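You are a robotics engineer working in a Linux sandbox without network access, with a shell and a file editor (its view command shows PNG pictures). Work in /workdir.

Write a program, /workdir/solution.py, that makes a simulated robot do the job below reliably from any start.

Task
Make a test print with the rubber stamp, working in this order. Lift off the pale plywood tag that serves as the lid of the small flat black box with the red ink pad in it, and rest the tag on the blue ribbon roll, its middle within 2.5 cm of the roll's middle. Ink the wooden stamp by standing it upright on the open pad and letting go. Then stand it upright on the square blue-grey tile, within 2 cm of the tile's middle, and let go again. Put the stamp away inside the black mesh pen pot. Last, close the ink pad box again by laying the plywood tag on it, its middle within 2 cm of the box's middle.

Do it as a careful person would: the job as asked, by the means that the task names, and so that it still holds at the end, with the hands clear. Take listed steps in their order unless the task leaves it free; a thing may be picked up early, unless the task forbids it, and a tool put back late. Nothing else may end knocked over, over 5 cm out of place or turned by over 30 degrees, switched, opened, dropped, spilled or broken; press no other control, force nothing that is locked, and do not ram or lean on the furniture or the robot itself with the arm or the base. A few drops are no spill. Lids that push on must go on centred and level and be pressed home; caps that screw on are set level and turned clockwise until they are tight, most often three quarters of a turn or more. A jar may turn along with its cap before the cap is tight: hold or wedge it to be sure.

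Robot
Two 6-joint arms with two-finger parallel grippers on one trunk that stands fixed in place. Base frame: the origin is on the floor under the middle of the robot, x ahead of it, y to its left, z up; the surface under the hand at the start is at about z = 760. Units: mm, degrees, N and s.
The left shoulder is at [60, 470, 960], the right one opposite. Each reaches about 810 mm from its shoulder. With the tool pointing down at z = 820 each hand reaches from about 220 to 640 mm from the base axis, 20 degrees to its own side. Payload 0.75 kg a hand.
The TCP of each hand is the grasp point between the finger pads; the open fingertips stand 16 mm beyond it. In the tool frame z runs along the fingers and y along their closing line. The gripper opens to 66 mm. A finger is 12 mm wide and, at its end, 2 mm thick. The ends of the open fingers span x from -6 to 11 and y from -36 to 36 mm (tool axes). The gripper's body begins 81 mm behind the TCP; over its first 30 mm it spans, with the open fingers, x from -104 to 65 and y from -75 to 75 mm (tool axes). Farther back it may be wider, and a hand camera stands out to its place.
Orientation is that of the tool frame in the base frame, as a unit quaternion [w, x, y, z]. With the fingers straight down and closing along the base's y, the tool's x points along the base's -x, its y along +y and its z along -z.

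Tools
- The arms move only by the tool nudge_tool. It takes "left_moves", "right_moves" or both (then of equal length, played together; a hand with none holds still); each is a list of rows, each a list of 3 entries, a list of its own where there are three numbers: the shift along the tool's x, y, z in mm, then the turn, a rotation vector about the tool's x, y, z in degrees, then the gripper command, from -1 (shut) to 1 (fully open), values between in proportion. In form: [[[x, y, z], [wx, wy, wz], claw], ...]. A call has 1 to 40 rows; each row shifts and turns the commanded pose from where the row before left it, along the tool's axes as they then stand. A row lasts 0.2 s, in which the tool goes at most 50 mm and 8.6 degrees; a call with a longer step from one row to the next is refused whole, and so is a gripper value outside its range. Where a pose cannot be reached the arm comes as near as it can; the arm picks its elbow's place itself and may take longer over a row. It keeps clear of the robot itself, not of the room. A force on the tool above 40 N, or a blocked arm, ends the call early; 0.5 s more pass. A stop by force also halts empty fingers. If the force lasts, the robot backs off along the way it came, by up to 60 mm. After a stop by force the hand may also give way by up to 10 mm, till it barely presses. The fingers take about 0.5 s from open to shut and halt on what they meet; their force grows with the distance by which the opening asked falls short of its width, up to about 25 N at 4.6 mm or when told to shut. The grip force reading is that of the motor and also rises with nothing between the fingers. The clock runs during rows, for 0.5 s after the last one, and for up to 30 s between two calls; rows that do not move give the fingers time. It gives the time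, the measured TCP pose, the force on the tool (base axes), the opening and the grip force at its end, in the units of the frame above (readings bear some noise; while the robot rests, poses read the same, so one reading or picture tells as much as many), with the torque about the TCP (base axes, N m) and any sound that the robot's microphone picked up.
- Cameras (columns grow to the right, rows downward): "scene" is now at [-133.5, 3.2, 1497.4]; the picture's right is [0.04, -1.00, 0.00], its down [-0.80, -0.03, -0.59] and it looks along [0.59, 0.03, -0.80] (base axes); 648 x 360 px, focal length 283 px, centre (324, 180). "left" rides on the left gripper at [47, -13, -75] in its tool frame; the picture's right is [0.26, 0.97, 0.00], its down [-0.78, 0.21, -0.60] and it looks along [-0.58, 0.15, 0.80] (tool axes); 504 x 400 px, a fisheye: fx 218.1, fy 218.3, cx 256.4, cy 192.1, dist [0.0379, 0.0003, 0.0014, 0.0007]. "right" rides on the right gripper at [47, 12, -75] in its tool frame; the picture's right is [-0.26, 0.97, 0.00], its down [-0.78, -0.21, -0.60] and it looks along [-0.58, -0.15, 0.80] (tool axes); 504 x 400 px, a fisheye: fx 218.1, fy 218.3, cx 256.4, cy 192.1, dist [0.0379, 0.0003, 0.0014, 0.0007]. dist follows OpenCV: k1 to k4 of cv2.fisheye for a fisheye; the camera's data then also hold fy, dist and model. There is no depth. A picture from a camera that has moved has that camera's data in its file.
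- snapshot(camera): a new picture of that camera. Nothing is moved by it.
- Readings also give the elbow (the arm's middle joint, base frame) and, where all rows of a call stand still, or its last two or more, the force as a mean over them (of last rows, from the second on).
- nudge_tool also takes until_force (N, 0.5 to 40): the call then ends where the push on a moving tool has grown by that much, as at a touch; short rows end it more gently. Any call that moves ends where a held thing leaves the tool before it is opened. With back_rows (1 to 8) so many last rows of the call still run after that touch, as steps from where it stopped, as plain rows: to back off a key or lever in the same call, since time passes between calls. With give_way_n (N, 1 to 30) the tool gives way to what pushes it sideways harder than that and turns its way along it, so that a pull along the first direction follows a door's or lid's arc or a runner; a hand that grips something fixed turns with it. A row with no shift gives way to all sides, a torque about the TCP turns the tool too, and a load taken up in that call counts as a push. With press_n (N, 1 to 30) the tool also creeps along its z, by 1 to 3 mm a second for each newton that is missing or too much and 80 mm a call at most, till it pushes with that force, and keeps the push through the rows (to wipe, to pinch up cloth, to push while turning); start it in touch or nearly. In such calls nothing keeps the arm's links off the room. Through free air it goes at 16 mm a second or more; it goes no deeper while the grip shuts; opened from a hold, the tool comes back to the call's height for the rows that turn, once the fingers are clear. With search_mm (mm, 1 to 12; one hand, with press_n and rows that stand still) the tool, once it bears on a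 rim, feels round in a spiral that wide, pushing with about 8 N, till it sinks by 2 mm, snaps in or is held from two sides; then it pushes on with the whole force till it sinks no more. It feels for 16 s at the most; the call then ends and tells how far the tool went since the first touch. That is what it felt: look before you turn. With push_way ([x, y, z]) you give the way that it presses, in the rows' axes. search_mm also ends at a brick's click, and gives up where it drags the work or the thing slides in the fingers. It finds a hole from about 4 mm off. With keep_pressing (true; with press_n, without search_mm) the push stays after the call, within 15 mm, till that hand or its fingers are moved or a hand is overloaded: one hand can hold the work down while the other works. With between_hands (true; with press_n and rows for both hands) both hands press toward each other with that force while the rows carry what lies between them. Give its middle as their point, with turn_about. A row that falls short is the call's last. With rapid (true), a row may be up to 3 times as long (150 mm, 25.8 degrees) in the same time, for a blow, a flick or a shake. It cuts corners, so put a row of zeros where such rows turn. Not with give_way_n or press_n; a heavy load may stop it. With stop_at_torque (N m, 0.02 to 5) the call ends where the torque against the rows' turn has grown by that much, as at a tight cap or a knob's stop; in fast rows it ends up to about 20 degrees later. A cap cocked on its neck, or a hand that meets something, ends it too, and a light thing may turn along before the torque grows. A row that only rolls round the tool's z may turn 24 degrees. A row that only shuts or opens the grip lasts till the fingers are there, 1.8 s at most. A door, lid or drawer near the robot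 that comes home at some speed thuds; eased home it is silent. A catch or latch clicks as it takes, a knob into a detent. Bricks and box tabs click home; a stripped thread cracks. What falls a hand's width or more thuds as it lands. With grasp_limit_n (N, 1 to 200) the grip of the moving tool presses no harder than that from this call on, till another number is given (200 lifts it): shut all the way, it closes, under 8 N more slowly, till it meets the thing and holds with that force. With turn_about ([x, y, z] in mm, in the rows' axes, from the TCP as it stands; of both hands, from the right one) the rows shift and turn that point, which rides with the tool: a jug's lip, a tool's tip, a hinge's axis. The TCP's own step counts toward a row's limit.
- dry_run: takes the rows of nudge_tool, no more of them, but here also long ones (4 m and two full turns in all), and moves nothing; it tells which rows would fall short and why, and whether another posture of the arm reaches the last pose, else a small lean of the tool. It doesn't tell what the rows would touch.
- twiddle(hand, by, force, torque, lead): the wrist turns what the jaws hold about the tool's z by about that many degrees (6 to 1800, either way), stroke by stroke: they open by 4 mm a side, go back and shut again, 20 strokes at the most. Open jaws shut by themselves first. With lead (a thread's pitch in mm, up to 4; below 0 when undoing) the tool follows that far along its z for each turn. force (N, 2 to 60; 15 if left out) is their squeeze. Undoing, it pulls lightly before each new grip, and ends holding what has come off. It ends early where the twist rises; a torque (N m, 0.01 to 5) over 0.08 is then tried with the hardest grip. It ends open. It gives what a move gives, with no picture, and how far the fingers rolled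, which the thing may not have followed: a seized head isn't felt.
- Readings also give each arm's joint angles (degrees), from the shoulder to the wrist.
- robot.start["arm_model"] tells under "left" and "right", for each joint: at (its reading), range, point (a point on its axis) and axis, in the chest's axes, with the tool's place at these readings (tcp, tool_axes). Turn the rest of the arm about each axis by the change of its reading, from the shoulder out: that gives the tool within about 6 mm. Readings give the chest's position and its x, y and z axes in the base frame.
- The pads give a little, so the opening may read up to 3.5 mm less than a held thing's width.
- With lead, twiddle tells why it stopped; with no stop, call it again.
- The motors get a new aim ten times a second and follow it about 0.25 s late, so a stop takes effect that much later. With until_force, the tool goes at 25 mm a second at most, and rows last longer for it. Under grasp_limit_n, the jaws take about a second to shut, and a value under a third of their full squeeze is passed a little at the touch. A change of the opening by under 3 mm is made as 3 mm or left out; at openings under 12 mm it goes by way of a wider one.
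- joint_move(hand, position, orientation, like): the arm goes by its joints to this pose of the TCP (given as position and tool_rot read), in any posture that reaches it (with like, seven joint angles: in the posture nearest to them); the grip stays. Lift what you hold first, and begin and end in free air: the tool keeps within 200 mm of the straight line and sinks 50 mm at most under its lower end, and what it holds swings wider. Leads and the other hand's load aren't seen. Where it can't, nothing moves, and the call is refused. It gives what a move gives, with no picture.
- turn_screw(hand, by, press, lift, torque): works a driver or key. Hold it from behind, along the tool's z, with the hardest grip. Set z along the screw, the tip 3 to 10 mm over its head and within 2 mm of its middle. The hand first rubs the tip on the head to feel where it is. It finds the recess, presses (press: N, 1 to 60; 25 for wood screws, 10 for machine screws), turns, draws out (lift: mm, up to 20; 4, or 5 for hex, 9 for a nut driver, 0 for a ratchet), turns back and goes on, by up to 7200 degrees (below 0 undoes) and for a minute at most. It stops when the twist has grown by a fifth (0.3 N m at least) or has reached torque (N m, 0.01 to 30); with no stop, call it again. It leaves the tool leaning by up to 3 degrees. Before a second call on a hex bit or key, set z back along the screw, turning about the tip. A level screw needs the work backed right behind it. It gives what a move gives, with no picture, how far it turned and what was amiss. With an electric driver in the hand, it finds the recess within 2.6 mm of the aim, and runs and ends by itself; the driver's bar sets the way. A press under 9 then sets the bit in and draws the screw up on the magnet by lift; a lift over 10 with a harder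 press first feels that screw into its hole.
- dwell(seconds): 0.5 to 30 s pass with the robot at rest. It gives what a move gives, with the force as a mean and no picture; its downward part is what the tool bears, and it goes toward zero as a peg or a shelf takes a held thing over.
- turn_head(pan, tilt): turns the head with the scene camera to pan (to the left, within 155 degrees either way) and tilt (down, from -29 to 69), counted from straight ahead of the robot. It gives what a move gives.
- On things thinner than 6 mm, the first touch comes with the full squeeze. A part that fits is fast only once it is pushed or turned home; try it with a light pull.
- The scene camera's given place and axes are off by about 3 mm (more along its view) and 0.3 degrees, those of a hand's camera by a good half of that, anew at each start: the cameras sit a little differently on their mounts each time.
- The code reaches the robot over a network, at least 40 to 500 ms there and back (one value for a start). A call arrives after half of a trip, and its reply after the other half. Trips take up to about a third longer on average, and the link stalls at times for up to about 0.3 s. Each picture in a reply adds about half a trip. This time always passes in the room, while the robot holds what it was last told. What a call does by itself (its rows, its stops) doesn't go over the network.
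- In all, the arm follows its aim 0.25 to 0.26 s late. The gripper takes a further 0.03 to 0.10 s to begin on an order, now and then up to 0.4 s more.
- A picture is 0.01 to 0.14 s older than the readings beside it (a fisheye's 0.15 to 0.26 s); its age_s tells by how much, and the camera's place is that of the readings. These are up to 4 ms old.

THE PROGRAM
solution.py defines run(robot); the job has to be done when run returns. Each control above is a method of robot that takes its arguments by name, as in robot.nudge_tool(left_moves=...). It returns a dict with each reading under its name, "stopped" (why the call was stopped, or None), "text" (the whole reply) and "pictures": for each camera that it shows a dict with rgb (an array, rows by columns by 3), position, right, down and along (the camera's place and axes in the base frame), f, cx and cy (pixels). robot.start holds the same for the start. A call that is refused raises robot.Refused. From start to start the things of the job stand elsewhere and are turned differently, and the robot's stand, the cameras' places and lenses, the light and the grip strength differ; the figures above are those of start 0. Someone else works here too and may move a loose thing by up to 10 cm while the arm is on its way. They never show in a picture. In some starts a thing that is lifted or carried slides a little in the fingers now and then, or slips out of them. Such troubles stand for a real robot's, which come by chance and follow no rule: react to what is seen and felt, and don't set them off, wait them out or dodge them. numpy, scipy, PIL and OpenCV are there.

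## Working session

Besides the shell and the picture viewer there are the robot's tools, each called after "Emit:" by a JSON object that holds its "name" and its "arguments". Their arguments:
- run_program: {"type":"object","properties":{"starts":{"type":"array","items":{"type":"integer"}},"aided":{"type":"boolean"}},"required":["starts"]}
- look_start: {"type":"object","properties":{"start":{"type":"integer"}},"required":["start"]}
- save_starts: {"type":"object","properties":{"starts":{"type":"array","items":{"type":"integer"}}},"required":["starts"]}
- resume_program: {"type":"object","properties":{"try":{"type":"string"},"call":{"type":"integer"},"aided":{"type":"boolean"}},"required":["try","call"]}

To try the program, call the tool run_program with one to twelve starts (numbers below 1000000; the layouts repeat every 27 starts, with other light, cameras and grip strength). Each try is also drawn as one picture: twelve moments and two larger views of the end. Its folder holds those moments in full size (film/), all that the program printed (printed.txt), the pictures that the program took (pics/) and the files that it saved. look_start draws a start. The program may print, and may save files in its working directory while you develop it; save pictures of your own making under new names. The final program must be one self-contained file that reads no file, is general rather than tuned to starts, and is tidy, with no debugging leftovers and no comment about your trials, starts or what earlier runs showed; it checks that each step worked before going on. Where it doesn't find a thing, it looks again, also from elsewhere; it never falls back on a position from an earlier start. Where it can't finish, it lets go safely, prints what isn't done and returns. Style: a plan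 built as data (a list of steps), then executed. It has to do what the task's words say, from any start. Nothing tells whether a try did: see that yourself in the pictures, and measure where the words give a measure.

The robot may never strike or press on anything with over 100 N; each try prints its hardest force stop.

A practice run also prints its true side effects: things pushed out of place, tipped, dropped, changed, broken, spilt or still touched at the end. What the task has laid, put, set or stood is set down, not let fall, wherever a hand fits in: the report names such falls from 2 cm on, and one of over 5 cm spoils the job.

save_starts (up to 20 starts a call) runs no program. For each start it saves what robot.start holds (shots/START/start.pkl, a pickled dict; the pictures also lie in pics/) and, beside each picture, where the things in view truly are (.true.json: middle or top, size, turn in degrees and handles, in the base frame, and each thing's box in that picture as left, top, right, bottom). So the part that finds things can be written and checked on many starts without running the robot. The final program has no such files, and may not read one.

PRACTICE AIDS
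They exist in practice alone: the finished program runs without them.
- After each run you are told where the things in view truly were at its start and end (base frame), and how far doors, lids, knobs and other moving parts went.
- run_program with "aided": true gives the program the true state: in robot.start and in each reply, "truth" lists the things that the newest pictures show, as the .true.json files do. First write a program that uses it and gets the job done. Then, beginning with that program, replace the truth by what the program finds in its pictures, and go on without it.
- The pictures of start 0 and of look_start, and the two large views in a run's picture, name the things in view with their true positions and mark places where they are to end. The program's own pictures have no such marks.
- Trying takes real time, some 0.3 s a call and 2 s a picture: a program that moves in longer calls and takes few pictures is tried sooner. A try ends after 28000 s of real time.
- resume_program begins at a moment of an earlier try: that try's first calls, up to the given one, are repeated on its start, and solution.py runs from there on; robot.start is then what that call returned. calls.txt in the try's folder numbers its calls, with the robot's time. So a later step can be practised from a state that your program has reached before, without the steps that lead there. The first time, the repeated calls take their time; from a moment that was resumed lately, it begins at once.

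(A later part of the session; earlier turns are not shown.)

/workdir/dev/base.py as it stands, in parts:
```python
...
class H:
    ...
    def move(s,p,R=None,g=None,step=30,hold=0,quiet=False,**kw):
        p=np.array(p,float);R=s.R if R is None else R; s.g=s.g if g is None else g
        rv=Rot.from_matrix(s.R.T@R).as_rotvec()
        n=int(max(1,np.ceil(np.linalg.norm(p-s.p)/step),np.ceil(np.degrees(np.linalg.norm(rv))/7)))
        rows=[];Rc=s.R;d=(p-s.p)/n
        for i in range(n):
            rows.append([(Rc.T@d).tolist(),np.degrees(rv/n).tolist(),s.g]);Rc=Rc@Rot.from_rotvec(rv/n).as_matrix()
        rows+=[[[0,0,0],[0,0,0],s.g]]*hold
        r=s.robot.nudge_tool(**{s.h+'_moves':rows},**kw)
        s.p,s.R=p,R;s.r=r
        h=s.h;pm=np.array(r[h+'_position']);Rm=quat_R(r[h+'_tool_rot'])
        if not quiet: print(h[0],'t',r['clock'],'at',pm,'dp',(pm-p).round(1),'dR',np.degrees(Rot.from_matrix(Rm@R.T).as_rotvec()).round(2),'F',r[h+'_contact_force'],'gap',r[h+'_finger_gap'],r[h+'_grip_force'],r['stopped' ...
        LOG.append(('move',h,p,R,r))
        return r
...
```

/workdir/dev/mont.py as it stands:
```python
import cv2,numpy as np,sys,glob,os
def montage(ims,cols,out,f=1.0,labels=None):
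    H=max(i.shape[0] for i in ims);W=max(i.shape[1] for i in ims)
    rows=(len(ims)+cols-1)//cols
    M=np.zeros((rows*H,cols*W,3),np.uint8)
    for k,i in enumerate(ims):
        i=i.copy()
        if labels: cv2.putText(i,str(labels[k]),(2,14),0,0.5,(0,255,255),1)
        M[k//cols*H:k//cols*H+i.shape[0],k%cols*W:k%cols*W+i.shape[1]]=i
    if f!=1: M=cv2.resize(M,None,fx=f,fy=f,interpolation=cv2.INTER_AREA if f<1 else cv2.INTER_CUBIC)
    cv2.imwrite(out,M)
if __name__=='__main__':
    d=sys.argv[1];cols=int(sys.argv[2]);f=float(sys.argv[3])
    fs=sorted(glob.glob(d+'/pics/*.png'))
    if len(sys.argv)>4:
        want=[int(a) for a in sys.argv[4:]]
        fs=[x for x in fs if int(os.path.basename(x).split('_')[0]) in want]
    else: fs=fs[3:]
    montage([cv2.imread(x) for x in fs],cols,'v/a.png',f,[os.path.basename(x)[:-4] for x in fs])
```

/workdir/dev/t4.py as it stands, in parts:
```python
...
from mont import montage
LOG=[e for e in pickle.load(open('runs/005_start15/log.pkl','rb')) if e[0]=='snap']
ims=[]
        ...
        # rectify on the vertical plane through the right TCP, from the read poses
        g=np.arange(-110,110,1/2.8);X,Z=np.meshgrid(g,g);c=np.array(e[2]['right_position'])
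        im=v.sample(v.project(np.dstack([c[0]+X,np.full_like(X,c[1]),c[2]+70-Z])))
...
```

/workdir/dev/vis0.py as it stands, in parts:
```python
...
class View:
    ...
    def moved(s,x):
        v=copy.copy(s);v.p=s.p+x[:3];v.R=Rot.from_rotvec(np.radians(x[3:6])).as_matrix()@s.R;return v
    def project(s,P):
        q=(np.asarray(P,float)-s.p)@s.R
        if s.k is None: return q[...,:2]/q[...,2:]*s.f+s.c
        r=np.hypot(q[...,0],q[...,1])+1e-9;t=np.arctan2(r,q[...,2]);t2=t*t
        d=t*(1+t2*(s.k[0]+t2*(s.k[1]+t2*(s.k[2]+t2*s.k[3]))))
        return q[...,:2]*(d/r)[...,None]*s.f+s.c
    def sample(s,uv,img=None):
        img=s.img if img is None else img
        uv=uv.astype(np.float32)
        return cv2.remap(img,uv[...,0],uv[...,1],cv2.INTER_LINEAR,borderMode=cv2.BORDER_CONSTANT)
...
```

View /workdir/v/a.png

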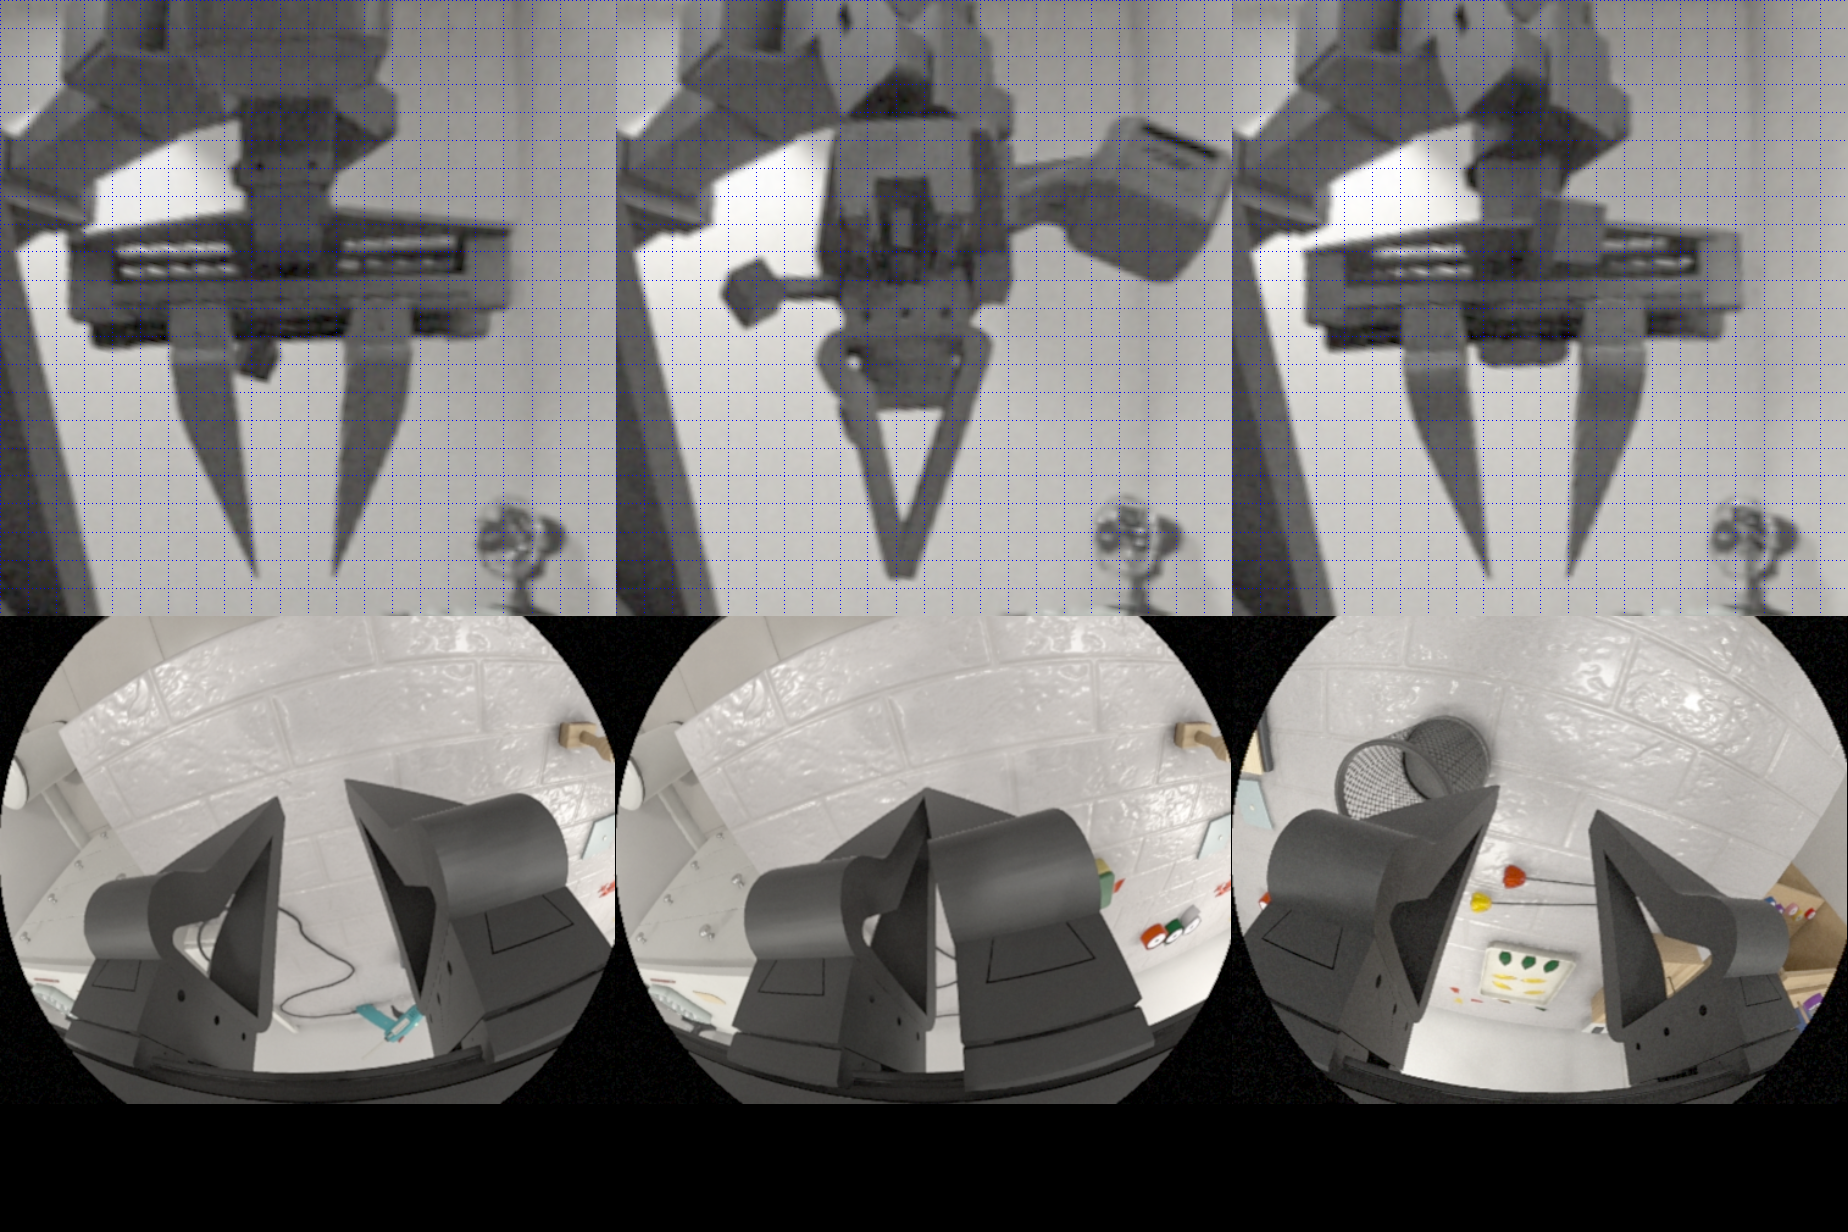

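```bash
cd /workdir; cat > dev/t5.py <<'E'
import sys,json;sys.path.insert(0,'dev')
from vis0 import *
def truth(s):
    T={}
    for c in ('scene','left','right'):
        for t in json.load(open(f'shots/{s}/pics/000_{c}.true.json'))['things']: T.setdefault(t['name'],t)
    return T
res={}
for s in range(40):
    st=pickle.load(open(f"shots/{s}/start.pkl",'rb'));T=truth(s)
    v=View(st['pictures']['scene'])
    X,Y=np.meshgrid(np.arange(230,600,10.),np.arange(-300,300,10.))
    tb=v.sample(v.project(np.dstack([X,Y,X*0+760]))).reshape(-1,3);tb=tb[tb.mean(1)>np.percentile(tb.mean(1),30)];w=np.median(tb,0)
    def f(P):
        c=v.sample(v.project(np.array(P,float))[None])[0];L=np.log((c+5)/(w+5));return np.c_[L[:,0]-L[:,2],L[:,1]-(L[:,0]+L[:,2])/2,c.mean(1)/w.mean()]
    c=lambda n,d:np.array(T[n]['centre'])*[1,1,0]+d
    for k,P in dict(tag=[c('plywood gift tag',[a,b,778]) for a in(-20,0,20) for b in (-10,10)],stamp=[c('rubber stamp',[0,b,z]) for b,z in ((0,815),(0,810),(15,772),(-15,772))],tile=[c('drip tile',[a,b,766]) for a in(-16,16) for b in (-16,16)],roll=[c('ribbon roll',[-28,b,772]) for b in (-5,0,5)],pot=[c('pen pot',[a,b,763]) for a in(-15,0,15) for b in (-10,10)]).items():
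        res.setdefault(k,[]).append(np.median(f(P),0))
    t=f(np.dstack([X,Y,X*0+760]).reshape(-1,3));res.setdefault('tab10',[]).append(np.percentile(t,12,0));res.setdefault('tab90',[]).append(np.percentile(t,90,0));res.setdefault('white',[]).append(w)
for k,a in res.items(): a=np.array(a);print(k,a.min(0),np.median(a,0),a.max(0))
res={}
for d in ('004_start8','004_start17'):
  for h,r,shot,x,dp,T in pickle.load(open(f'v/cal_{d}.pkl','rb')):
    if np.abs(dp).max()>10: continue
    v=View(shot).moved(x)
    tb=v.img[10:150,120:380].reshape(-1,3);tb=tb[tb.mean(1)>np.percentile(tb.mean(1),30)];w=np.median(tb,0)
    for k,P in dict(tag=[c('plywood gift tag',[a,b,778]) for a in(-20,0,20) for b in (-10,10)],stamp=[c('rubber stamp',[0,b,z]) for b,z in ((0,815),(0,810),(15,772),(-15,772))],tile=[c('drip tile',[a,b,766]) for a in(-16,16) for b in (-16,16)],roll=[c('ribbon roll',[-24,b,785]) for b in (-5,0,5)],pot=[c('pen pot',[a,b,763]) for a in(-15,0,15) for b in (-10,10)],box=[c('ink pad',[-41,b,772]) for b in (-25,25)]).items():
        u=v.project(np.array(P,float))
        if (u[:,1]<130).all() and (np.abs(u[:,0]-256)<150).all() and (u[:,1]>10).all(): res.setdefault(k,[]).append(np.median(f(P),0))
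    res.setdefault('white',[]).append(w)
for k,a in res.items(): a=np.array(a);print('hand',k,len(a),a.min(0),np.median(a,0),a.max(0))
E
python3 dev/t5.py
```

```text
tag [0.16 0.06 0.99] [0.28 0.07 1.09] [0.31 0.1  1.16]
stamp [0.36 0.05 0.42] [0.44 0.07 0.78] [0.54 0.09 0.89]
tile [-0.15  0.04  0.86] [-0.13  0.05  0.97] [-0.11  0.05  1.1 ]
roll [-1.45 -0.1   0.19] [-1.2  -0.03  0.29] [0.42 0.07 0.83]
pot [-0.07 -0.    0.3 ] [-0.02  0.    0.41] [0.05 0.02 0.57]
tab10 [-0.07 -0.02  0.64] [-0.03 -0.01  0.74] [-0.01 -0.    0.82]
tab90 [0.01 0.   1.08] [0.03 0.01 1.15] [0.07 0.03 1.25]
white [123.85 125.15 123.45] [179.39 170.89 168.77] [227.8  216.71 205.44]
hand stamp 7 [0.42 0.06 0.74] [0.46 0.07 0.8 ] [0.52 0.08 0.88]
hand white 49 [133. 127. 123.] [166. 157. 154.] [214. 200. 204.]
hand box 15 [-0.23 -0.03  0.28] [-0.1  -0.01  0.38] [-0.05  0.01  0.41]
hand tile 8 [-0.16  0.03  0.89] [-0.11  0.04  0.96] [-0.09  0.05  0.97]
hand tag 5 [0.21 0.05 1.  ] [0.23 0.06 1.06] [0.27 0.06 1.08]
hand roll 15 [-1.82  0.06  0.34] [-1.68  0.11  0.4 ] [-1.57  0.15  0.45]
hand pot 4 [0.02 0.   0.39] [0.02 0.01 0.4 ] [0.03 0.01 0.41]
```

```bash
cd /workdir; mkdir -p src; cat > src/a_geometry.py <<'E'
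"""Make a test print with the rubber stamp.

PLAN (at the end of this file) lists what has to be put where. For each step the
program surveys the table with the scene camera, chooses a hand and a grasp that
serve both ends of the move, steers by the hand camera, and checks the outcome
before it goes on. Units are mm and degrees; a pose is a 4x4 matrix.
"""
import copy
import itertools
from dataclasses import dataclass

import cv2
import numpy as np
from scipy.spatial import ConvexHull
from scipy.spatial.transform import Rotation

X, Y, Z = np.eye(3)


class Setback(Exception):
    """Something did not go as expected; the step is tried afresh."""


# ------------------------------------------------------------------ geometry

def shift(*vector):
    pose = np.eye(4)
    pose[:3, 3] = np.hstack(vector)
    return pose


def turn(axis, degrees=1.0):
    pose = np.eye(4)
    pose[:3, :3] = Rotation.from_rotvec(np.radians(degrees) * np.asarray(axis, float)).as_matrix()
    return pose


def inverse(pose):
    return np.linalg.inv(pose)


def apply(pose, points):
    return points @ pose[:3, :3].T + pose[:3, 3]


def twisted(pose, twist):
    """The pose shifted by twist[:3] and turned about its own origin by twist[3:]."""
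    result = turn(twist[3:]) @ pose
    result[:3, 3] = pose[:3, 3] + twist[:3]
    return result


def twist_between(start, end):
    rotation = Rotation.from_matrix(end[:3, :3] @ start[:3, :3].T)
    return np.r_[end[:3, 3] - start[:3, 3], rotation.as_rotvec(degrees=True)]


def size(vector):
    return np.linalg.norm(vector, axis=-1)


def unit(vector):
    return vector / (size(vector)[..., None] + 1e-12)


def lean_of(axis):
    return np.degrees(np.arccos(np.clip(abs(axis[2]), 0, 1)))


def rectangle(length, width):
    return [(x * length / 2, y * width / 2) for x in (-1, 1) for y in (-1, 1)]


def prism(corners, *heights):
    return np.array([(x, y, z) for x, y in corners for z in heights], float)


def lathe(*profile, sides=24):
    angles = np.arange(sides) * 2 * np.pi / sides
    return np.array([(r * np.cos(a), r * np.sin(a), z) for r, z in profile for a in angles])


class Solid:
    """A convex solid, given by its corners."""

    def __init__(self, corners):
        self.corners = corners
        planes = ConvexHull(corners).equations
        self.planes = planes[np.unique(planes.round(4), axis=0, return_index=True)[1]]

    def distance(self, points):
        return (points @ self.planes[:, :3].T + self.planes[:, 3]).max(-1)

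    def blocks(self, eye, points, margin, reach):
        """Which rays from the eye meet the solid within reach (1 is at the point)."""
        height = self.planes[:, :3] @ eye + self.planes[:, 3] - margin
        rate = (points - eye) @ self.planes[:, :3].T + 1e-9
        crossing = -height / rate
        enter = np.where(rate < 0, crossing, 0).max(1)
        leave = np.where(rate > 0, crossing, np.inf).min(1)
        return enter < np.minimum(leave, reach)


def outline(parts, eye, spacing):
    """Points and tangents along the silhouette of convex parts, as seen from the eye."""
    ahead = unit(np.vstack(parts).mean(0) - eye)
    side = unit(np.cross(ahead, [0.3, 0.9, 0.1]))
    axes = np.column_stack([side, np.cross(ahead, side), ahead])

    def flat(points):
        seen = (points - eye) @ axes
        return seen[:, :2] / np.maximum(seen[:, 2:], 1e-3)

    rims = [part[cv2.convexHull(flat(part).astype(np.float32), returnPoints=False).ravel()]
            for part in parts]
    points, tangents = [], []
    for rim in rims:
        edges = np.roll(rim, -1, 0) - rim
        ends = np.r_[0, np.cumsum(size(edges))]
        along = np.arange(spacing / 2, ends[-1], spacing)
        index = np.searchsorted(ends, along) - 1
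        tangent = unit(edges[index])
        point = rim[index] + tangent * (along - ends[index])[:, None]
        free = np.ones(len(point), bool)
        for other in (flat(r) for r in rims if r is not rim):
            side = unit(np.roll(other, -1, 0) - other)
            offset = flat(point)[:, None] - other
            free &= (side[:, 0] * offset[..., 1] - side[:, 1] * offset[..., 0]).min(1) < -1e-3
        points.append(point[free])
        tangents.append(tangent[free])
    return np.vstack(points), np.vstack(tangents)


E
cat > src/b_things.py <<'E'
# -------------------------------------------------------------------- things

@dataclass(eq=False)
class Thing:
    """A shape in its own frame: z is up, and the origin is the middle of its foot."""
    name: str
    height: float
    solids: list      # what it fills
    marks: list       # (colour, convex parts) whose outline shows in a picture
    rests: list       # the ways it can lie on the table, to be tried in a search

    def distance(self, points):
        return np.min([solid.distance(points) for solid in self.solids], axis=0)


def yaws(span, step, base=np.eye(4)):
    return [turn(Z, yaw) @ base for yaw in np.arange(0, span, step)]


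TAG_WIDTH, KNOB_WIDTH, POT_RADIUS, POT_BORE, POT_FLOOR = 50.0, 25.0, 41.0, 37.5, 3.0
TAG_FACE = [(-45, -12), (-32, -25), (45, -25), (45, 25), (-32, 25), (-45, 12)]
STAMP_PARTS = [prism(rectangle(50, 26), 2, 17), lathe((7, 17), (6.5, 35)),
               lathe((6.5, 35), (12.5, 50), (12.5, 56), (9.5, 65))]
STAMP_RESTS = [np.eye(4),
               shift(0, 25, 13) @ turn(X, 90),
               shift(-25, 0, 28.5) @ turn(Y, 109),
               shift(0, 0, 65) @ turn(X, 180)]

TAG = Thing("tag", 3, [Solid(prism(TAG_FACE, 0, 3))],
            [("pale wood", [prism(TAG_FACE, 3)])], yaws(360, 12))
STAMP = Thing("stamp", 65, [Solid(part) for part in STAMP_PARTS], [("wood", STAMP_PARTS)],
              [pose for rest, span in zip(STAMP_RESTS, (180, 360, 360, 180))
               for pose in yaws(span, 18, rest)])
BOX = Thing("ink pad box", 15,
            [Solid(prism(rectangle(90, 60), 0, 12)), Solid(prism(rectangle(78, 48), 12, 15))],
            [("red", [prism(rectangle(78, 48), 12, 15)]),
             ("dark", [prism(rectangle(89, 59), 0, 12)])], yaws(180, 10))
TILE = Thing("tile", 6, [Solid(prism(rectangle(75, 75), 0, 6))],
             [("blue-grey", [prism(rectangle(75, 75), 0, 6)])], yaws(90, 10))
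ROLL = Thing("ribbon roll", 25, [Solid(lathe((28.5, 0), (28.5, 25)))],
             [("blue", [lathe((28.5, 0), (28.5, 25))])], [np.eye(4)])
POT = Thing("pen pot", 98, [Solid(lathe((POT_RADIUS, 0), (POT_RADIUS, 98)))],
            [("dark", [lathe((40, 0), (40, 3))]),
             ("dark", [lathe((POT_RADIUS, 93), (POT_RADIUS, 97))])], [np.eye(4)])
THINGS = [ROLL, TILE, POT, TAG, BOX, STAMP]

TABLE_Z = 760.0
WORK_AREA = np.array([[170.0, -520.0], [700.0, 520.0]])

# One finger in the tool frame, by cross-sections: z, span in x, span in y beyond half the gap.
FINGER_TIP = [(16, (-2, 8), (0, 1)), (-24, (-11, 17), (3.5, 18))]
FINGER_ROOT = [FINGER_TIP[1], (-44, (-17, 23), (5, 24)), (-66, (-27, 32), (5, 25)),
               (-81, (-22, 27), (5, 25))]
TIP_X, TIP_Z = 3.0, 16.0


def finger(sections, gap, side):
    return np.array([(x, side * (gap / 2 + y), z)
                     for z, xs, ys in sections for x in xs for y in ys])


def finger_solids(gap):
    return [Solid(finger(sections, gap, side))
            for sections in (FINGER_TIP, FINGER_ROOT) for side in (-1, 1)]


E
cat > src/c_vision.py <<'E'
# -------------------------------------------------------------------- vision

def ramp(values, low, high):
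    return np.clip((values - low) / (high - low), 0, 1).astype(np.float32)


class View:
    """A picture, its camera, and how strongly each pixel shows each colour."""

    def __init__(self, shot):
        self.rgb = np.asarray(shot["rgb"], np.float32)
        self.focal = np.array([shot["f"], shot.get("fy", shot["f"])])
        self.centre = np.array([shot["cx"], shot["cy"]])
        self.lens = np.asarray(shot["dist"]) if shot.get("model") == "fisheye" else None
        axes = np.column_stack([shot["right"], shot["down"], shot["along"]])
        self.pose = shift(shot["position"])
        self.pose[:3, :3] = Rotation.from_matrix(axes).as_matrix()
        self.colours = self._colours()

    def _colours(self):
        """Colours are judged against the table's, which takes out light and colour cast."""
        spots = table_grid(10)[0].reshape(-1, 3)
        table = self.sample(self.rgb, self.project(spots[self.shows(spots)])[None])[0]
        table = table[table.mean(1) > 0.6 * np.percentile(table.mean(1), 85)]
        white = np.median(table, axis=0) + 5
        red, green, blue = np.moveaxis(np.log((self.rgb + 5) / white), 2, 0)
        warm, leafy = red - blue, green - (red + blue) / 2
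        bright = (self.rgb.mean(2) + 5) / white.mean()
        woody = ramp(leafy, -0.06, 0) * ramp(leafy - 0.25 * warm, 0.12, 0.06)
        return {
            "pale wood": ramp(warm, 0.05, 0.17) * woody * ramp(bright, 0.5, 0.85),
            "wood": ramp(warm, 0.08, 0.36) * woody * ramp(bright, 0.15, 0.3),
            "blue-grey": (ramp(1.5 * leafy - warm, 0.04, 0.17) * ramp(warm, -0.6, -0.4)
                          * ramp(warm, 0.0, -0.04) * ramp(bright, 0.4, 0.6)),
            "blue": ramp(-warm, 0.2, 0.9),
            "red": ramp(red - green, 0.25, 0.8),
            "dark": ramp(bright, 0.8, 0.5) * ramp(np.abs(warm), 0.6, 0.35),
        }

    def seen_from(self, pose):
        view = copy.copy(self)
        view.pose = pose
        return view

    @property
    def eye(self):
        return self.pose[:3, 3]

    def project(self, points):
        seen = (points - self.eye) @ self.pose[:3, :3]
        radius = size(seen[..., :2]) + 1e-9
        angle = np.arctan2(radius, seen[..., 2])
        if self.lens is None:
            spread = np.tan(np.minimum(angle, 1.5))
        else:
            spread = angle * np.polyval([*self.lens[::-1], 1], angle ** 2)
        return seen[..., :2] * (spread / radius)[..., None] * self.focal + self.centre

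    def shows(self, points, border=5):
        pixels = self.project(points)
        inside = ((pixels > border) & (pixels < np.array(self.rgb.shape[1::-1]) - border)).all(-1)
        if self.lens is not None:
            inside &= size(pixels - self.centre) < 0.47 * self.rgb.shape[1] - border
        return inside

    @staticmethod
    def sample(image, pixels):
        pixels = pixels.astype(np.float32)
        return cv2.remap(image, pixels[..., 0], pixels[..., 1], cv2.INTER_LINEAR)

    def edges(self, colour, points, tangents, search):
        """Where the colour ends near each outline point: pixel, outward normal, found."""
        pixels = self.project(points)
        along = unit(self.project(points + 0.2 * tangents) - pixels)
        normals = np.column_stack([along[:, 1], -along[:, 0]])

        def across(image, offsets):
            return self.sample(image, pixels[:, None] + offsets[..., None] * normals[:, None])

        offsets = np.arange(-search - 2, search + 2.1, 0.5)
        profile = across(self.colours[colour], offsets[None])
        profile = (profile[:, :-2] + profile[:, 1:-1] + profile[:, 2:]) / 3
        drop, offsets = profile[:, :-6] - profile[:, 6:], offsets[4:-4]
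        best = np.argmax(drop * np.exp(-(offsets / (1.5 * search + 1)) ** 2), axis=1)
        offset = offsets[best]
        for _ in range(3):
            shades = across(self.rgb, offset[:, None] + np.arange(-3, 3.1, 0.5))
            outside = shades[:, -3:].mean(1)
            contrast = shades[:, :3].mean(1) - outside
            cover = ((shades[:, 3:-3].mean(1) - outside) * contrast).sum(1)
            offset = offset + np.clip(3.5 * (cover / (size(contrast) ** 2 + 1) - 0.5), -0.6, 0.6)
        found = drop[np.arange(len(best)), best] > 0.3
        return pixels + offset[:, None] * normals, normals, found


def table_grid(step, height=0.0):
    """Points over the work area, and the cell size."""
    xs, ys = (np.arange(low, high, step) for low, high in WORK_AREA.T)
    return np.dstack(np.meshgrid(xs, ys, [TABLE_Z + height], indexing="ij")), step


@dataclass(eq=False)
class Body:
    """A thing (or, without one, the hand with its camera) whose pose is to be fitted."""
    thing: Thing
    pose: np.ndarray
    doubt: tuple           # how far off the given pose may be, as a twist
    visible: int = 0       # outline points that nothing hides
    matched: int = 0       # those of them that lie on an edge of the right colour

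    @property
    def match(self):
        return self.matched / max(self.visible, 1)


FIXED = (1e-3,) * 6


def hidden(eye, points, screens):
    """Which points lie behind one of the screens, given as (solid, pose)."""
    result = np.zeros(len(points), bool)
    reach = 1 - 5 / size(points - eye)
    for solid, pose in screens:
        back = inverse(pose)
        result |= solid.blocks(apply(back, eye), apply(back, points), 1.5, reach)
    return result


def visible_marks(view, thing, pose, screens):
    """For each mark of the thing: its colour and the outline points in plain view."""
    spacing = max(1.5, 2 * size(pose[:3, 3] - view.eye) / view.focal[0] * 0.7)
    for colour, parts in thing.marks:
        points, tangents = outline([apply(pose, part) for part in parts], view.eye, spacing)
        clear = view.shows(points) & ~hidden(view.eye, points, screens)
        if clear.any():
            yield colour, points[clear], tangents[clear]


def screens_of(poses, but=None):
    return [(solid, pose) for thing, pose in poses.items() if thing not in (but, POT)
            for solid in thing.solids]


def fit(view, bodies, carrier=None, screens=(), searches=(5, 3, 2, 2)):
    """Move the bodies, and the carrier of the camera, till outlines lie on picture edges.

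    The screens ride with the carrier.
    """
    carrier = carrier or Body(None, np.eye(4), FIXED)
    everything = [carrier, *bodies]
    given = [body.pose for body in everything]
    mount = inverse(carrier.pose) @ view.pose
    stiffness = 1 / np.hstack([body.doubt for body in everything]) ** 2
    for search in searches:
        view = view.seen_from(carrier.pose @ mount)
        riding = [(solid, carrier.pose @ pose) for solid, pose in screens]
        sightings = []
        for index, body in enumerate(bodies, 1):
            body.visible = body.matched = 0
            others = screens_of({b.thing: b.pose for b in bodies}, but=body.thing)
            for colour, points, tangents in visible_marks(view, body.thing, body.pose,
                                                          riding + others):
                pixels, normals, found = view.edges(colour, points, tangents, search)
                body.visible += len(points)
                sightings.append((index, apply(inverse(body.pose), points[found]),
                                  pixels[found], normals[found]))
        for last in (False, False, True):
            view = view.seen_from(carrier.pose @ mount)
            normal = np.diag(stiffness)
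            pull = -stiffness * np.hstack([twist_between(pose, body.pose)
                                           for pose, body in zip(given, everything)])
            for index, local, pixels, normals in sightings:
                body = everything[index]
                points = apply(body.pose, local)
                miss, *moved = [((view.project(points + 0.1 * axis) - pixels) * normals).sum(1)
                                for axis in (0 * X, X, Y, Z)]
                slope = (np.column_stack(moved) - miss[:, None]) / 0.1
                rows = np.zeros((len(miss), len(stiffness)))
                for slot, sign in ((0, -1), (index, 1)):
                    lever = np.radians(points - everything[slot].pose[:3, 3])
                    rows[:, 6 * slot:6 * slot + 6] = sign * np.c_[slope, np.cross(lever, slope)]
                weighted = rows.T / (1 + (miss / (0.3 * search)) ** 2)
                normal += weighted @ rows
                pull -= weighted @ miss
                body.matched += int(last * (np.abs(miss) < 1.2).sum())
            for body, step in zip(everything, np.linalg.solve(normal, pull).reshape(-1, 6)):
                body.pose = twisted(body.pose, step)


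E
sed -i 's/spots = table_grid(10)\[0\].reshape(-1, 3)/spots = table_grid(10).reshape(-1, 3)/' src/c_vision.py
python3 - <<'E'
s=open('/workdir/src/c_vision.py').read()
s=s.replace('''    """Points over the work area, and the cell size."""
''','').replace('''np.dstack(np.meshgrid(xs, ys, [TABLE_Z + height], indexing="ij")), step''','''np.dstack(np.meshgrid(xs, ys, [TABLE_Z + height], indexing="ij"))''')
open('/workdir/src/c_vision.py','w').write(s)
E
cat > dev/lib.py <<'E'
import sys,json,pickle,glob,time
sys.path.insert(0,'/workdir/dev')
from mont import montage
exec(''.join(open(f).read() for f in sorted(glob.glob('/workdir/src/*.py'))))
np.set_printoptions(suppress=True,precision=2,linewidth=200)
NAMES={'plywood gift tag':TAG,'ink pad':BOX,'rubber stamp':STAMP,'drip tile':TILE,'ribbon roll':ROLL,'pen pot':POT}
def truth(s):
    T={}
    for c in ('scene','left','right'):
        for t in json.load(open(f'/workdir/shots/{s}/pics/000_{c}.true.json'))['things']:
            if t['name'] in NAMES and t['centre'][0]<700: T.setdefault(NAMES[t['name']],shift(*t['centre'][:2],t['foot_top_z'][0])@turn(Z,t['yaw']))
    return T
def start(s): return pickle.load(open(f'/workdir/shots/{s}/start.pkl','rb'))
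def read_pose(r,h):
    P=shift(r[h+'_position']);P[:3,:3]=Rotation.from_quat(np.roll(r[h+'_tool_rot'],-1)).as_matrix();return P
def draw(view,poses,screens=(),f=1):
    im=cv2.resize(view.rgb[...,::-1].astype(np.uint8),None,fx=f,fy=f,interpolation=cv2.INTER_CUBIC)
    for th,P in poses.items():
        for c,p,t in visible_marks(view,th,P,list(screens)+screens_of(poses,th)):
            for u in view.project(p): cv2.circle(im,tuple(np.round((u+.5)*f-.5).astype(int).tolist()),0,(0,255,0) if c in('red',) else (0,0,255),-1)
    return im
E
cat > dev/t6.py <<'E'
exec(open('dev/lib.py').read())
from scipy.optimize import least_squares
from scipy.sparse import lil_matrix
# finger shape calibration
sets=[];mounts={'left':[],'right':[]}
for s in range(40):
    st=start(s)
    for h in mounts:
        v=View(st['pictures'][h]);M=inverse(read_pose(st,h))@v.pose;mounts[h].append(M)
        if s<24: sets.append([(v.seen_from(M),66.)])
for h in mounts:
    a=np.array([m[:3,3] for m in mounts[h]]);print(h,a.mean(0),a.std(0),np.std([twist_between(mounts[h][0],m)[3:] for m in mounts[h]],0))
LOG=[e for e in pickle.load(open('runs/005_start15/log.pkl','rb')) if e[0]=='snap']
for ks in (range(0,5),range(10,15)):
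    sets.append([])
    for k in ks:
        e=LOG[k];v=View(e[3]['pictures'][e[1]]);sets[-1].append((v.seen_from(inverse(read_pose(e[2],e[1]))@v.pose),e[2][e[1]+'_finger_gap']))
def corners(p,gap,side): return finger([(p[8],(p[0],p[1]),(p[2],p[3])),(-24,(p[4],p[5]),(p[6],p[7]))],gap,side)
p=np.array([-2,8,0,1,-11,17,3.5,18,16.]);p0=p.copy();off=np.zeros((len(sets),3))
for search in (6,4,3,2,2):
    obs=[]
    for i,S in enumerate(sets):
        for v,gap in S:
            w=v.seen_from(shift(off[i])@v.pose)
            for side in (-1,1):
                C=corners(p,gap,side);pts,tn=outline([C],w.eye,1.)
                k=pts[:,2]>-12;pts,tn=pts[k],tn[k]
                px,n,ok=w.edges('dark',pts,tn,search)
                # express as blend of the corners
                s_=(p[8]-pts[:,2])/(p[8]+24);x0=p[0]+(p[4]-p[0])*s_;x1=p[1]+(p[5]-p[1])*s_;y0=p[2]+(p[6]-p[2])*s_;y1=p[3]+(p[7]-p[3])*s_
                b=np.c_[s_,(pts[:,0]-x0)/(x1-x0),(pts[:,1]*side-gap/2-y0)/(y1-y0)]
                obs.append((i,v,gap,side,b[ok],px[ok],n[ok],3 if len(S)>1 else 1))
    def f(x):
        p=x[:9];o=x[9:].reshape(-1,3);r=[]
        for i,v,gap,side,b,px,n,wt in obs:
            s_=b[:,0];x0=p[0]+(p[4]-p[0])*s_;x1=p[1]+(p[5]-p[1])*s_;y0=p[2]+(p[6]-p[2])*s_;y1=p[3]+(p[7]-p[3])*s_
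            P=np.c_[x0+b[:,1]*(x1-x0),side*(gap/2+y0+b[:,2]*(y1-y0)),p[8]-s_*(p[8]+24)]
            r.append(((v.project(P-o[i])-px)*n).sum(1))
        return np.r_[np.hstack(r),o.ravel()*.3,(p-p0)*.05]
    sol=least_squares(f,np.r_[p,off.ravel()],loss='cauchy',f_scale=search/5,max_nfev=12);p=sol.x[:9];off=sol.x[9:].reshape(-1,3)
    print(p,np.median(np.abs(sol.fun)),off.mean(0),off.std(0))
print(off[-2:])
E
time python3 dev/t6.py
```

```text
left [ 46.99 -12.57 -75.59] [0.79 1.17 0.18] [0.06 0.08 0.06]
right [ 47.04  12.54 -75.05] [0.59 0.68 0.14] [0.07 0.06 0.06]
[ -1.63   8.27  -0.03   2.02 -14.61  16.79   3.5   18.47  16.63] 0.24750859829474608 [ 0.06  0.02 -0.03] [1.2  1.31 0.77]
[ -1.51   8.29  -0.03   1.76 -16.1   16.51   3.97  19.28  16.77] 0.13231694616193013 [ 0.1   0.01 -0.04] [1.56 1.37 1.86]
[ -1.41   8.42  -0.04   1.62 -16.04  16.57   3.97  19.5   16.87] 0.12791527325747748 [0.15 0.05 0.17] [1.61 1.48 1.94]
[ -1.3    8.52  -0.04   1.64 -15.93  16.69   3.95  19.47  16.88] 0.12476250036237574 [0.25 0.04 0.19] [1.6  1.46 1.9 ]
[ -1.3    8.52  -0.04   1.64 -15.93  16.69   3.95  19.47  16.88] 0.1255885469607506 [0.25 0.04 0.18] [1.6  1.46 1.9 ]
[[-0.83 -1.97 -1.42]
 [ 2.41 -1.5   1.39]]
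real	0m47.065s
user	0m55.148s
sys	0m0.745s
```

```bash
cd /workdir; python3 - <<'E'
s=open('src/b_things.py').read()
s=s.replace("FINGER_TIP = [(16, (-2, 8), (0, 1)), (-24, (-11, 17), (3.5, 18))]","FINGER_TIP = [(16.7, (-1.4, 8.4), (0, 1.6)), (-24, (-16, 16.6), (4, 19.4))]")
s=s.replace("(-44, (-17, 23), (5, 24)), (-66, (-27, 32), (5, 25)),\n               (-81, (-22, 27), (5, 25))]","(-44, (-23, 22), (5, 25)), (-64, (-30, 31), (5, 26)),\n               (-81, (-25, 28), (5, 26))]")
s=s.replace("TIP_X, TIP_Z = 3.0, 16.0","TIP_X, TIP_Z = 3.5, 16.5")
open('src/b_things.py','w').write(s)
E
cat > dev/t7.py <<'E'
exec(open('dev/lib.py').read())
from scipy.optimize import least_squares
data=[]
for d in ('004_start8','004_start17'):
    T=truth(d.split('start')[1]);T[TAG][2,3]=775
    for h,r,shot,x,dp,_ in pickle.load(open(f'v/cal_{d}.pkl','rb')):
        if np.abs(dp).max()>10: continue
        v=View(shot);P=read_pose(r,h);M=inverse(P)@v.pose
        v=v.seen_from(twisted(v.pose,x));car=Body(None,v.pose@inverse(M),(5,5,5,3,3,3))
        B=[Body(t,T[t].copy(),(.3,.3,.01,.01,.01,.3)) for t in THINGS]
        sc=[(s,np.eye(4)) for s in finger_solids(66)]
        fit(v,B,car,sc,(6,4,3,2,2))
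        data.append((v.seen_from(car.pose@M),{b.thing:b.pose for b in B},[(s,car.pose) for s,_ in sc]))
        if len(data)%5==0: print(h,twist_between(P,car.pose),[(b.matched,b.visible) for b in B])
def calib(th,colour,make,p0):
    p=np.array(p0,float)
    for search in (4,3,2):
        obs=[]
        for v,T,sc in data:
            if size(T[th][:3,3]-v.eye)>330: continue
            parts=[apply(T[th],q) for q in make(p)]
            pts,tn=outline(parts,v.eye,2.);ok=v.shows(pts)&~hidden(v.eye,pts,sc+screens_of(T,th))
            if ok.sum()<10: continue
            px,n,f=v.edges(colour,pts[ok],tn[ok],search);obs.append((v,T[th],px[f],n[f]))
        def res(p):
            r=[]
            for v,P,px,n in obs:
                if not len(px): continue
                pts,tn=outline([apply(P,q) for q in make(p)],v.eye,.5);u=v.project(pts);t=unit(v.project(pts+.1*tn)-u)
                k=np.argmin(((px[:,None]-u[None])**2).sum(2),1);e=px-u[k];r.append(e[:,0]*t[k,1]-e[:,1]*t[k,0])
            return np.r_[np.hstack(r),(p-p0)*.3]
        sol=least_squares(res,p,loss='cauchy',f_scale=.5,diff_step=None,x_scale=1,max_nfev=5,jac=lambda p:np.column_stack([(res(p+d*.15)-res(p-d*.15))/.3 for d in np.eye(len(p))]));p=sol.x
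    print(th.name,colour,p,len(sol.fun),np.median(np.abs(sol.fun)))
calib(TILE,'blue-grey',lambda p:[prism(rectangle(p[0],p[0]),0,p[1])],[75,6])
calib(BOX,'dark',lambda p:[prism(rectangle(p[0],p[1]),0,p[2])],[89,59,12])
calib(ROLL,'blue',lambda p:[lathe((p[0],0),(p[0],p[1]))],[28.5,25])
calib(TAG,'pale wood',lambda p:[prism([(-p[0],-p[3]),(-p[2],-p[1]),(p[0],-p[1]),(p[0],p[1]),(-p[2],p[1]),(-p[0],p[3])],3)],[45,25,32,12])
calib(POT,'dark',lambda p:[lathe((p[0],p[1]),(p[0],p[1]+3))],[41,94])
calib(POT,'dark',lambda p:[lathe((p[0],0),(p[0],p[1]))],[40,3])
calib(STAMP,'wood',lambda p:[prism(rectangle(p[0],p[1]),p[2],p[3]),lathe((p[4],p[3]),(p[5],p[6])),lathe((p[5],p[6]),(p[7],p[8]),(p[9],p[10]),(p[11],65))],[50,26,2,17,7,6.5,35,12.5,50,12.5,56,9.5])
montage([draw(*data[k],f=2)[:500,150:850] for k in (3,5,11,19,31,45)],3,'v/a.png',.9)
E
time python3 dev/t7.py
```

```text
right [-5.24  2.69  5.69  1.12 -0.14 -2.31] [(45, 45), (72, 145), (21, 25), (72, 76), (70, 111), (101, 164)]
right [-2.38  4.73  3.   -0.19 -1.2  -3.11] [(0, 0), (73, 126), (0, 0), (175, 177), (137, 221), (114, 142)]
right [-1.36  3.41  4.43 -0.22 -1.07 -3.26] [(139, 152), (105, 138), (126, 181), (32, 32), (38, 44), (82, 125)]
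left [ 1.06  3.69  4.51  0.78  1.8  -2.75] [(150, 150), (0, 0), (50, 63), (69, 69), (55, 65), (0, 0)]
right [-1.93  1.75  2.35  1.38  2.18 -2.58] [(98, 109), (62, 134), (0, 0), (27, 27), (42, 48), (86, 134)]
right [-4.95 -4.86  3.97  4.06  0.16 -1.13] [(0, 0), (202, 208), (0, 0), (0, 0), (0, 0), (0, 0)]
right [-0.14 -2.31  0.29  1.89  2.19 -1.74] [(0, 0), (18, 21), (0, 0), (171, 177), (144, 207), (0, 0)]
left [ 5.48  5.13 -3.55  1.56 -2.02 -2.98] [(37, 37), (0, 0), (177, 274), (111, 116), (48, 88), (0, 0)]
left [ 4.69  0.95 -1.82  1.26 -2.42 -2.75] [(129, 152), (55, 119), (47, 91), (177, 177), (87, 196), (0, 0)]
tile blue-grey [74.68  6.02] 2470 0.3490048550851652
ink pad box dark [88.24 59.38 11.52] 3379 0.3610177915587539
ribbon roll blue [28.52 25.03] 2503 0.18839050335706917
tag pale wood [45.   25.   33.01 12.03] 4570 0.15727056340192774
pen pot dark [41.05 93.79] 888 0.2692560165965735
pen pot dark [40.3  10.41] 1623 0.43170097321747275
stamp wood [49.69 25.53  5.75 16.05  6.91  5.68 35.58 12.72 51.09 11.54 59.85  8.99] 2379 0.4607534381484035
real	0m46.738s
user	0m47.693s
sys	0m0.352s
```

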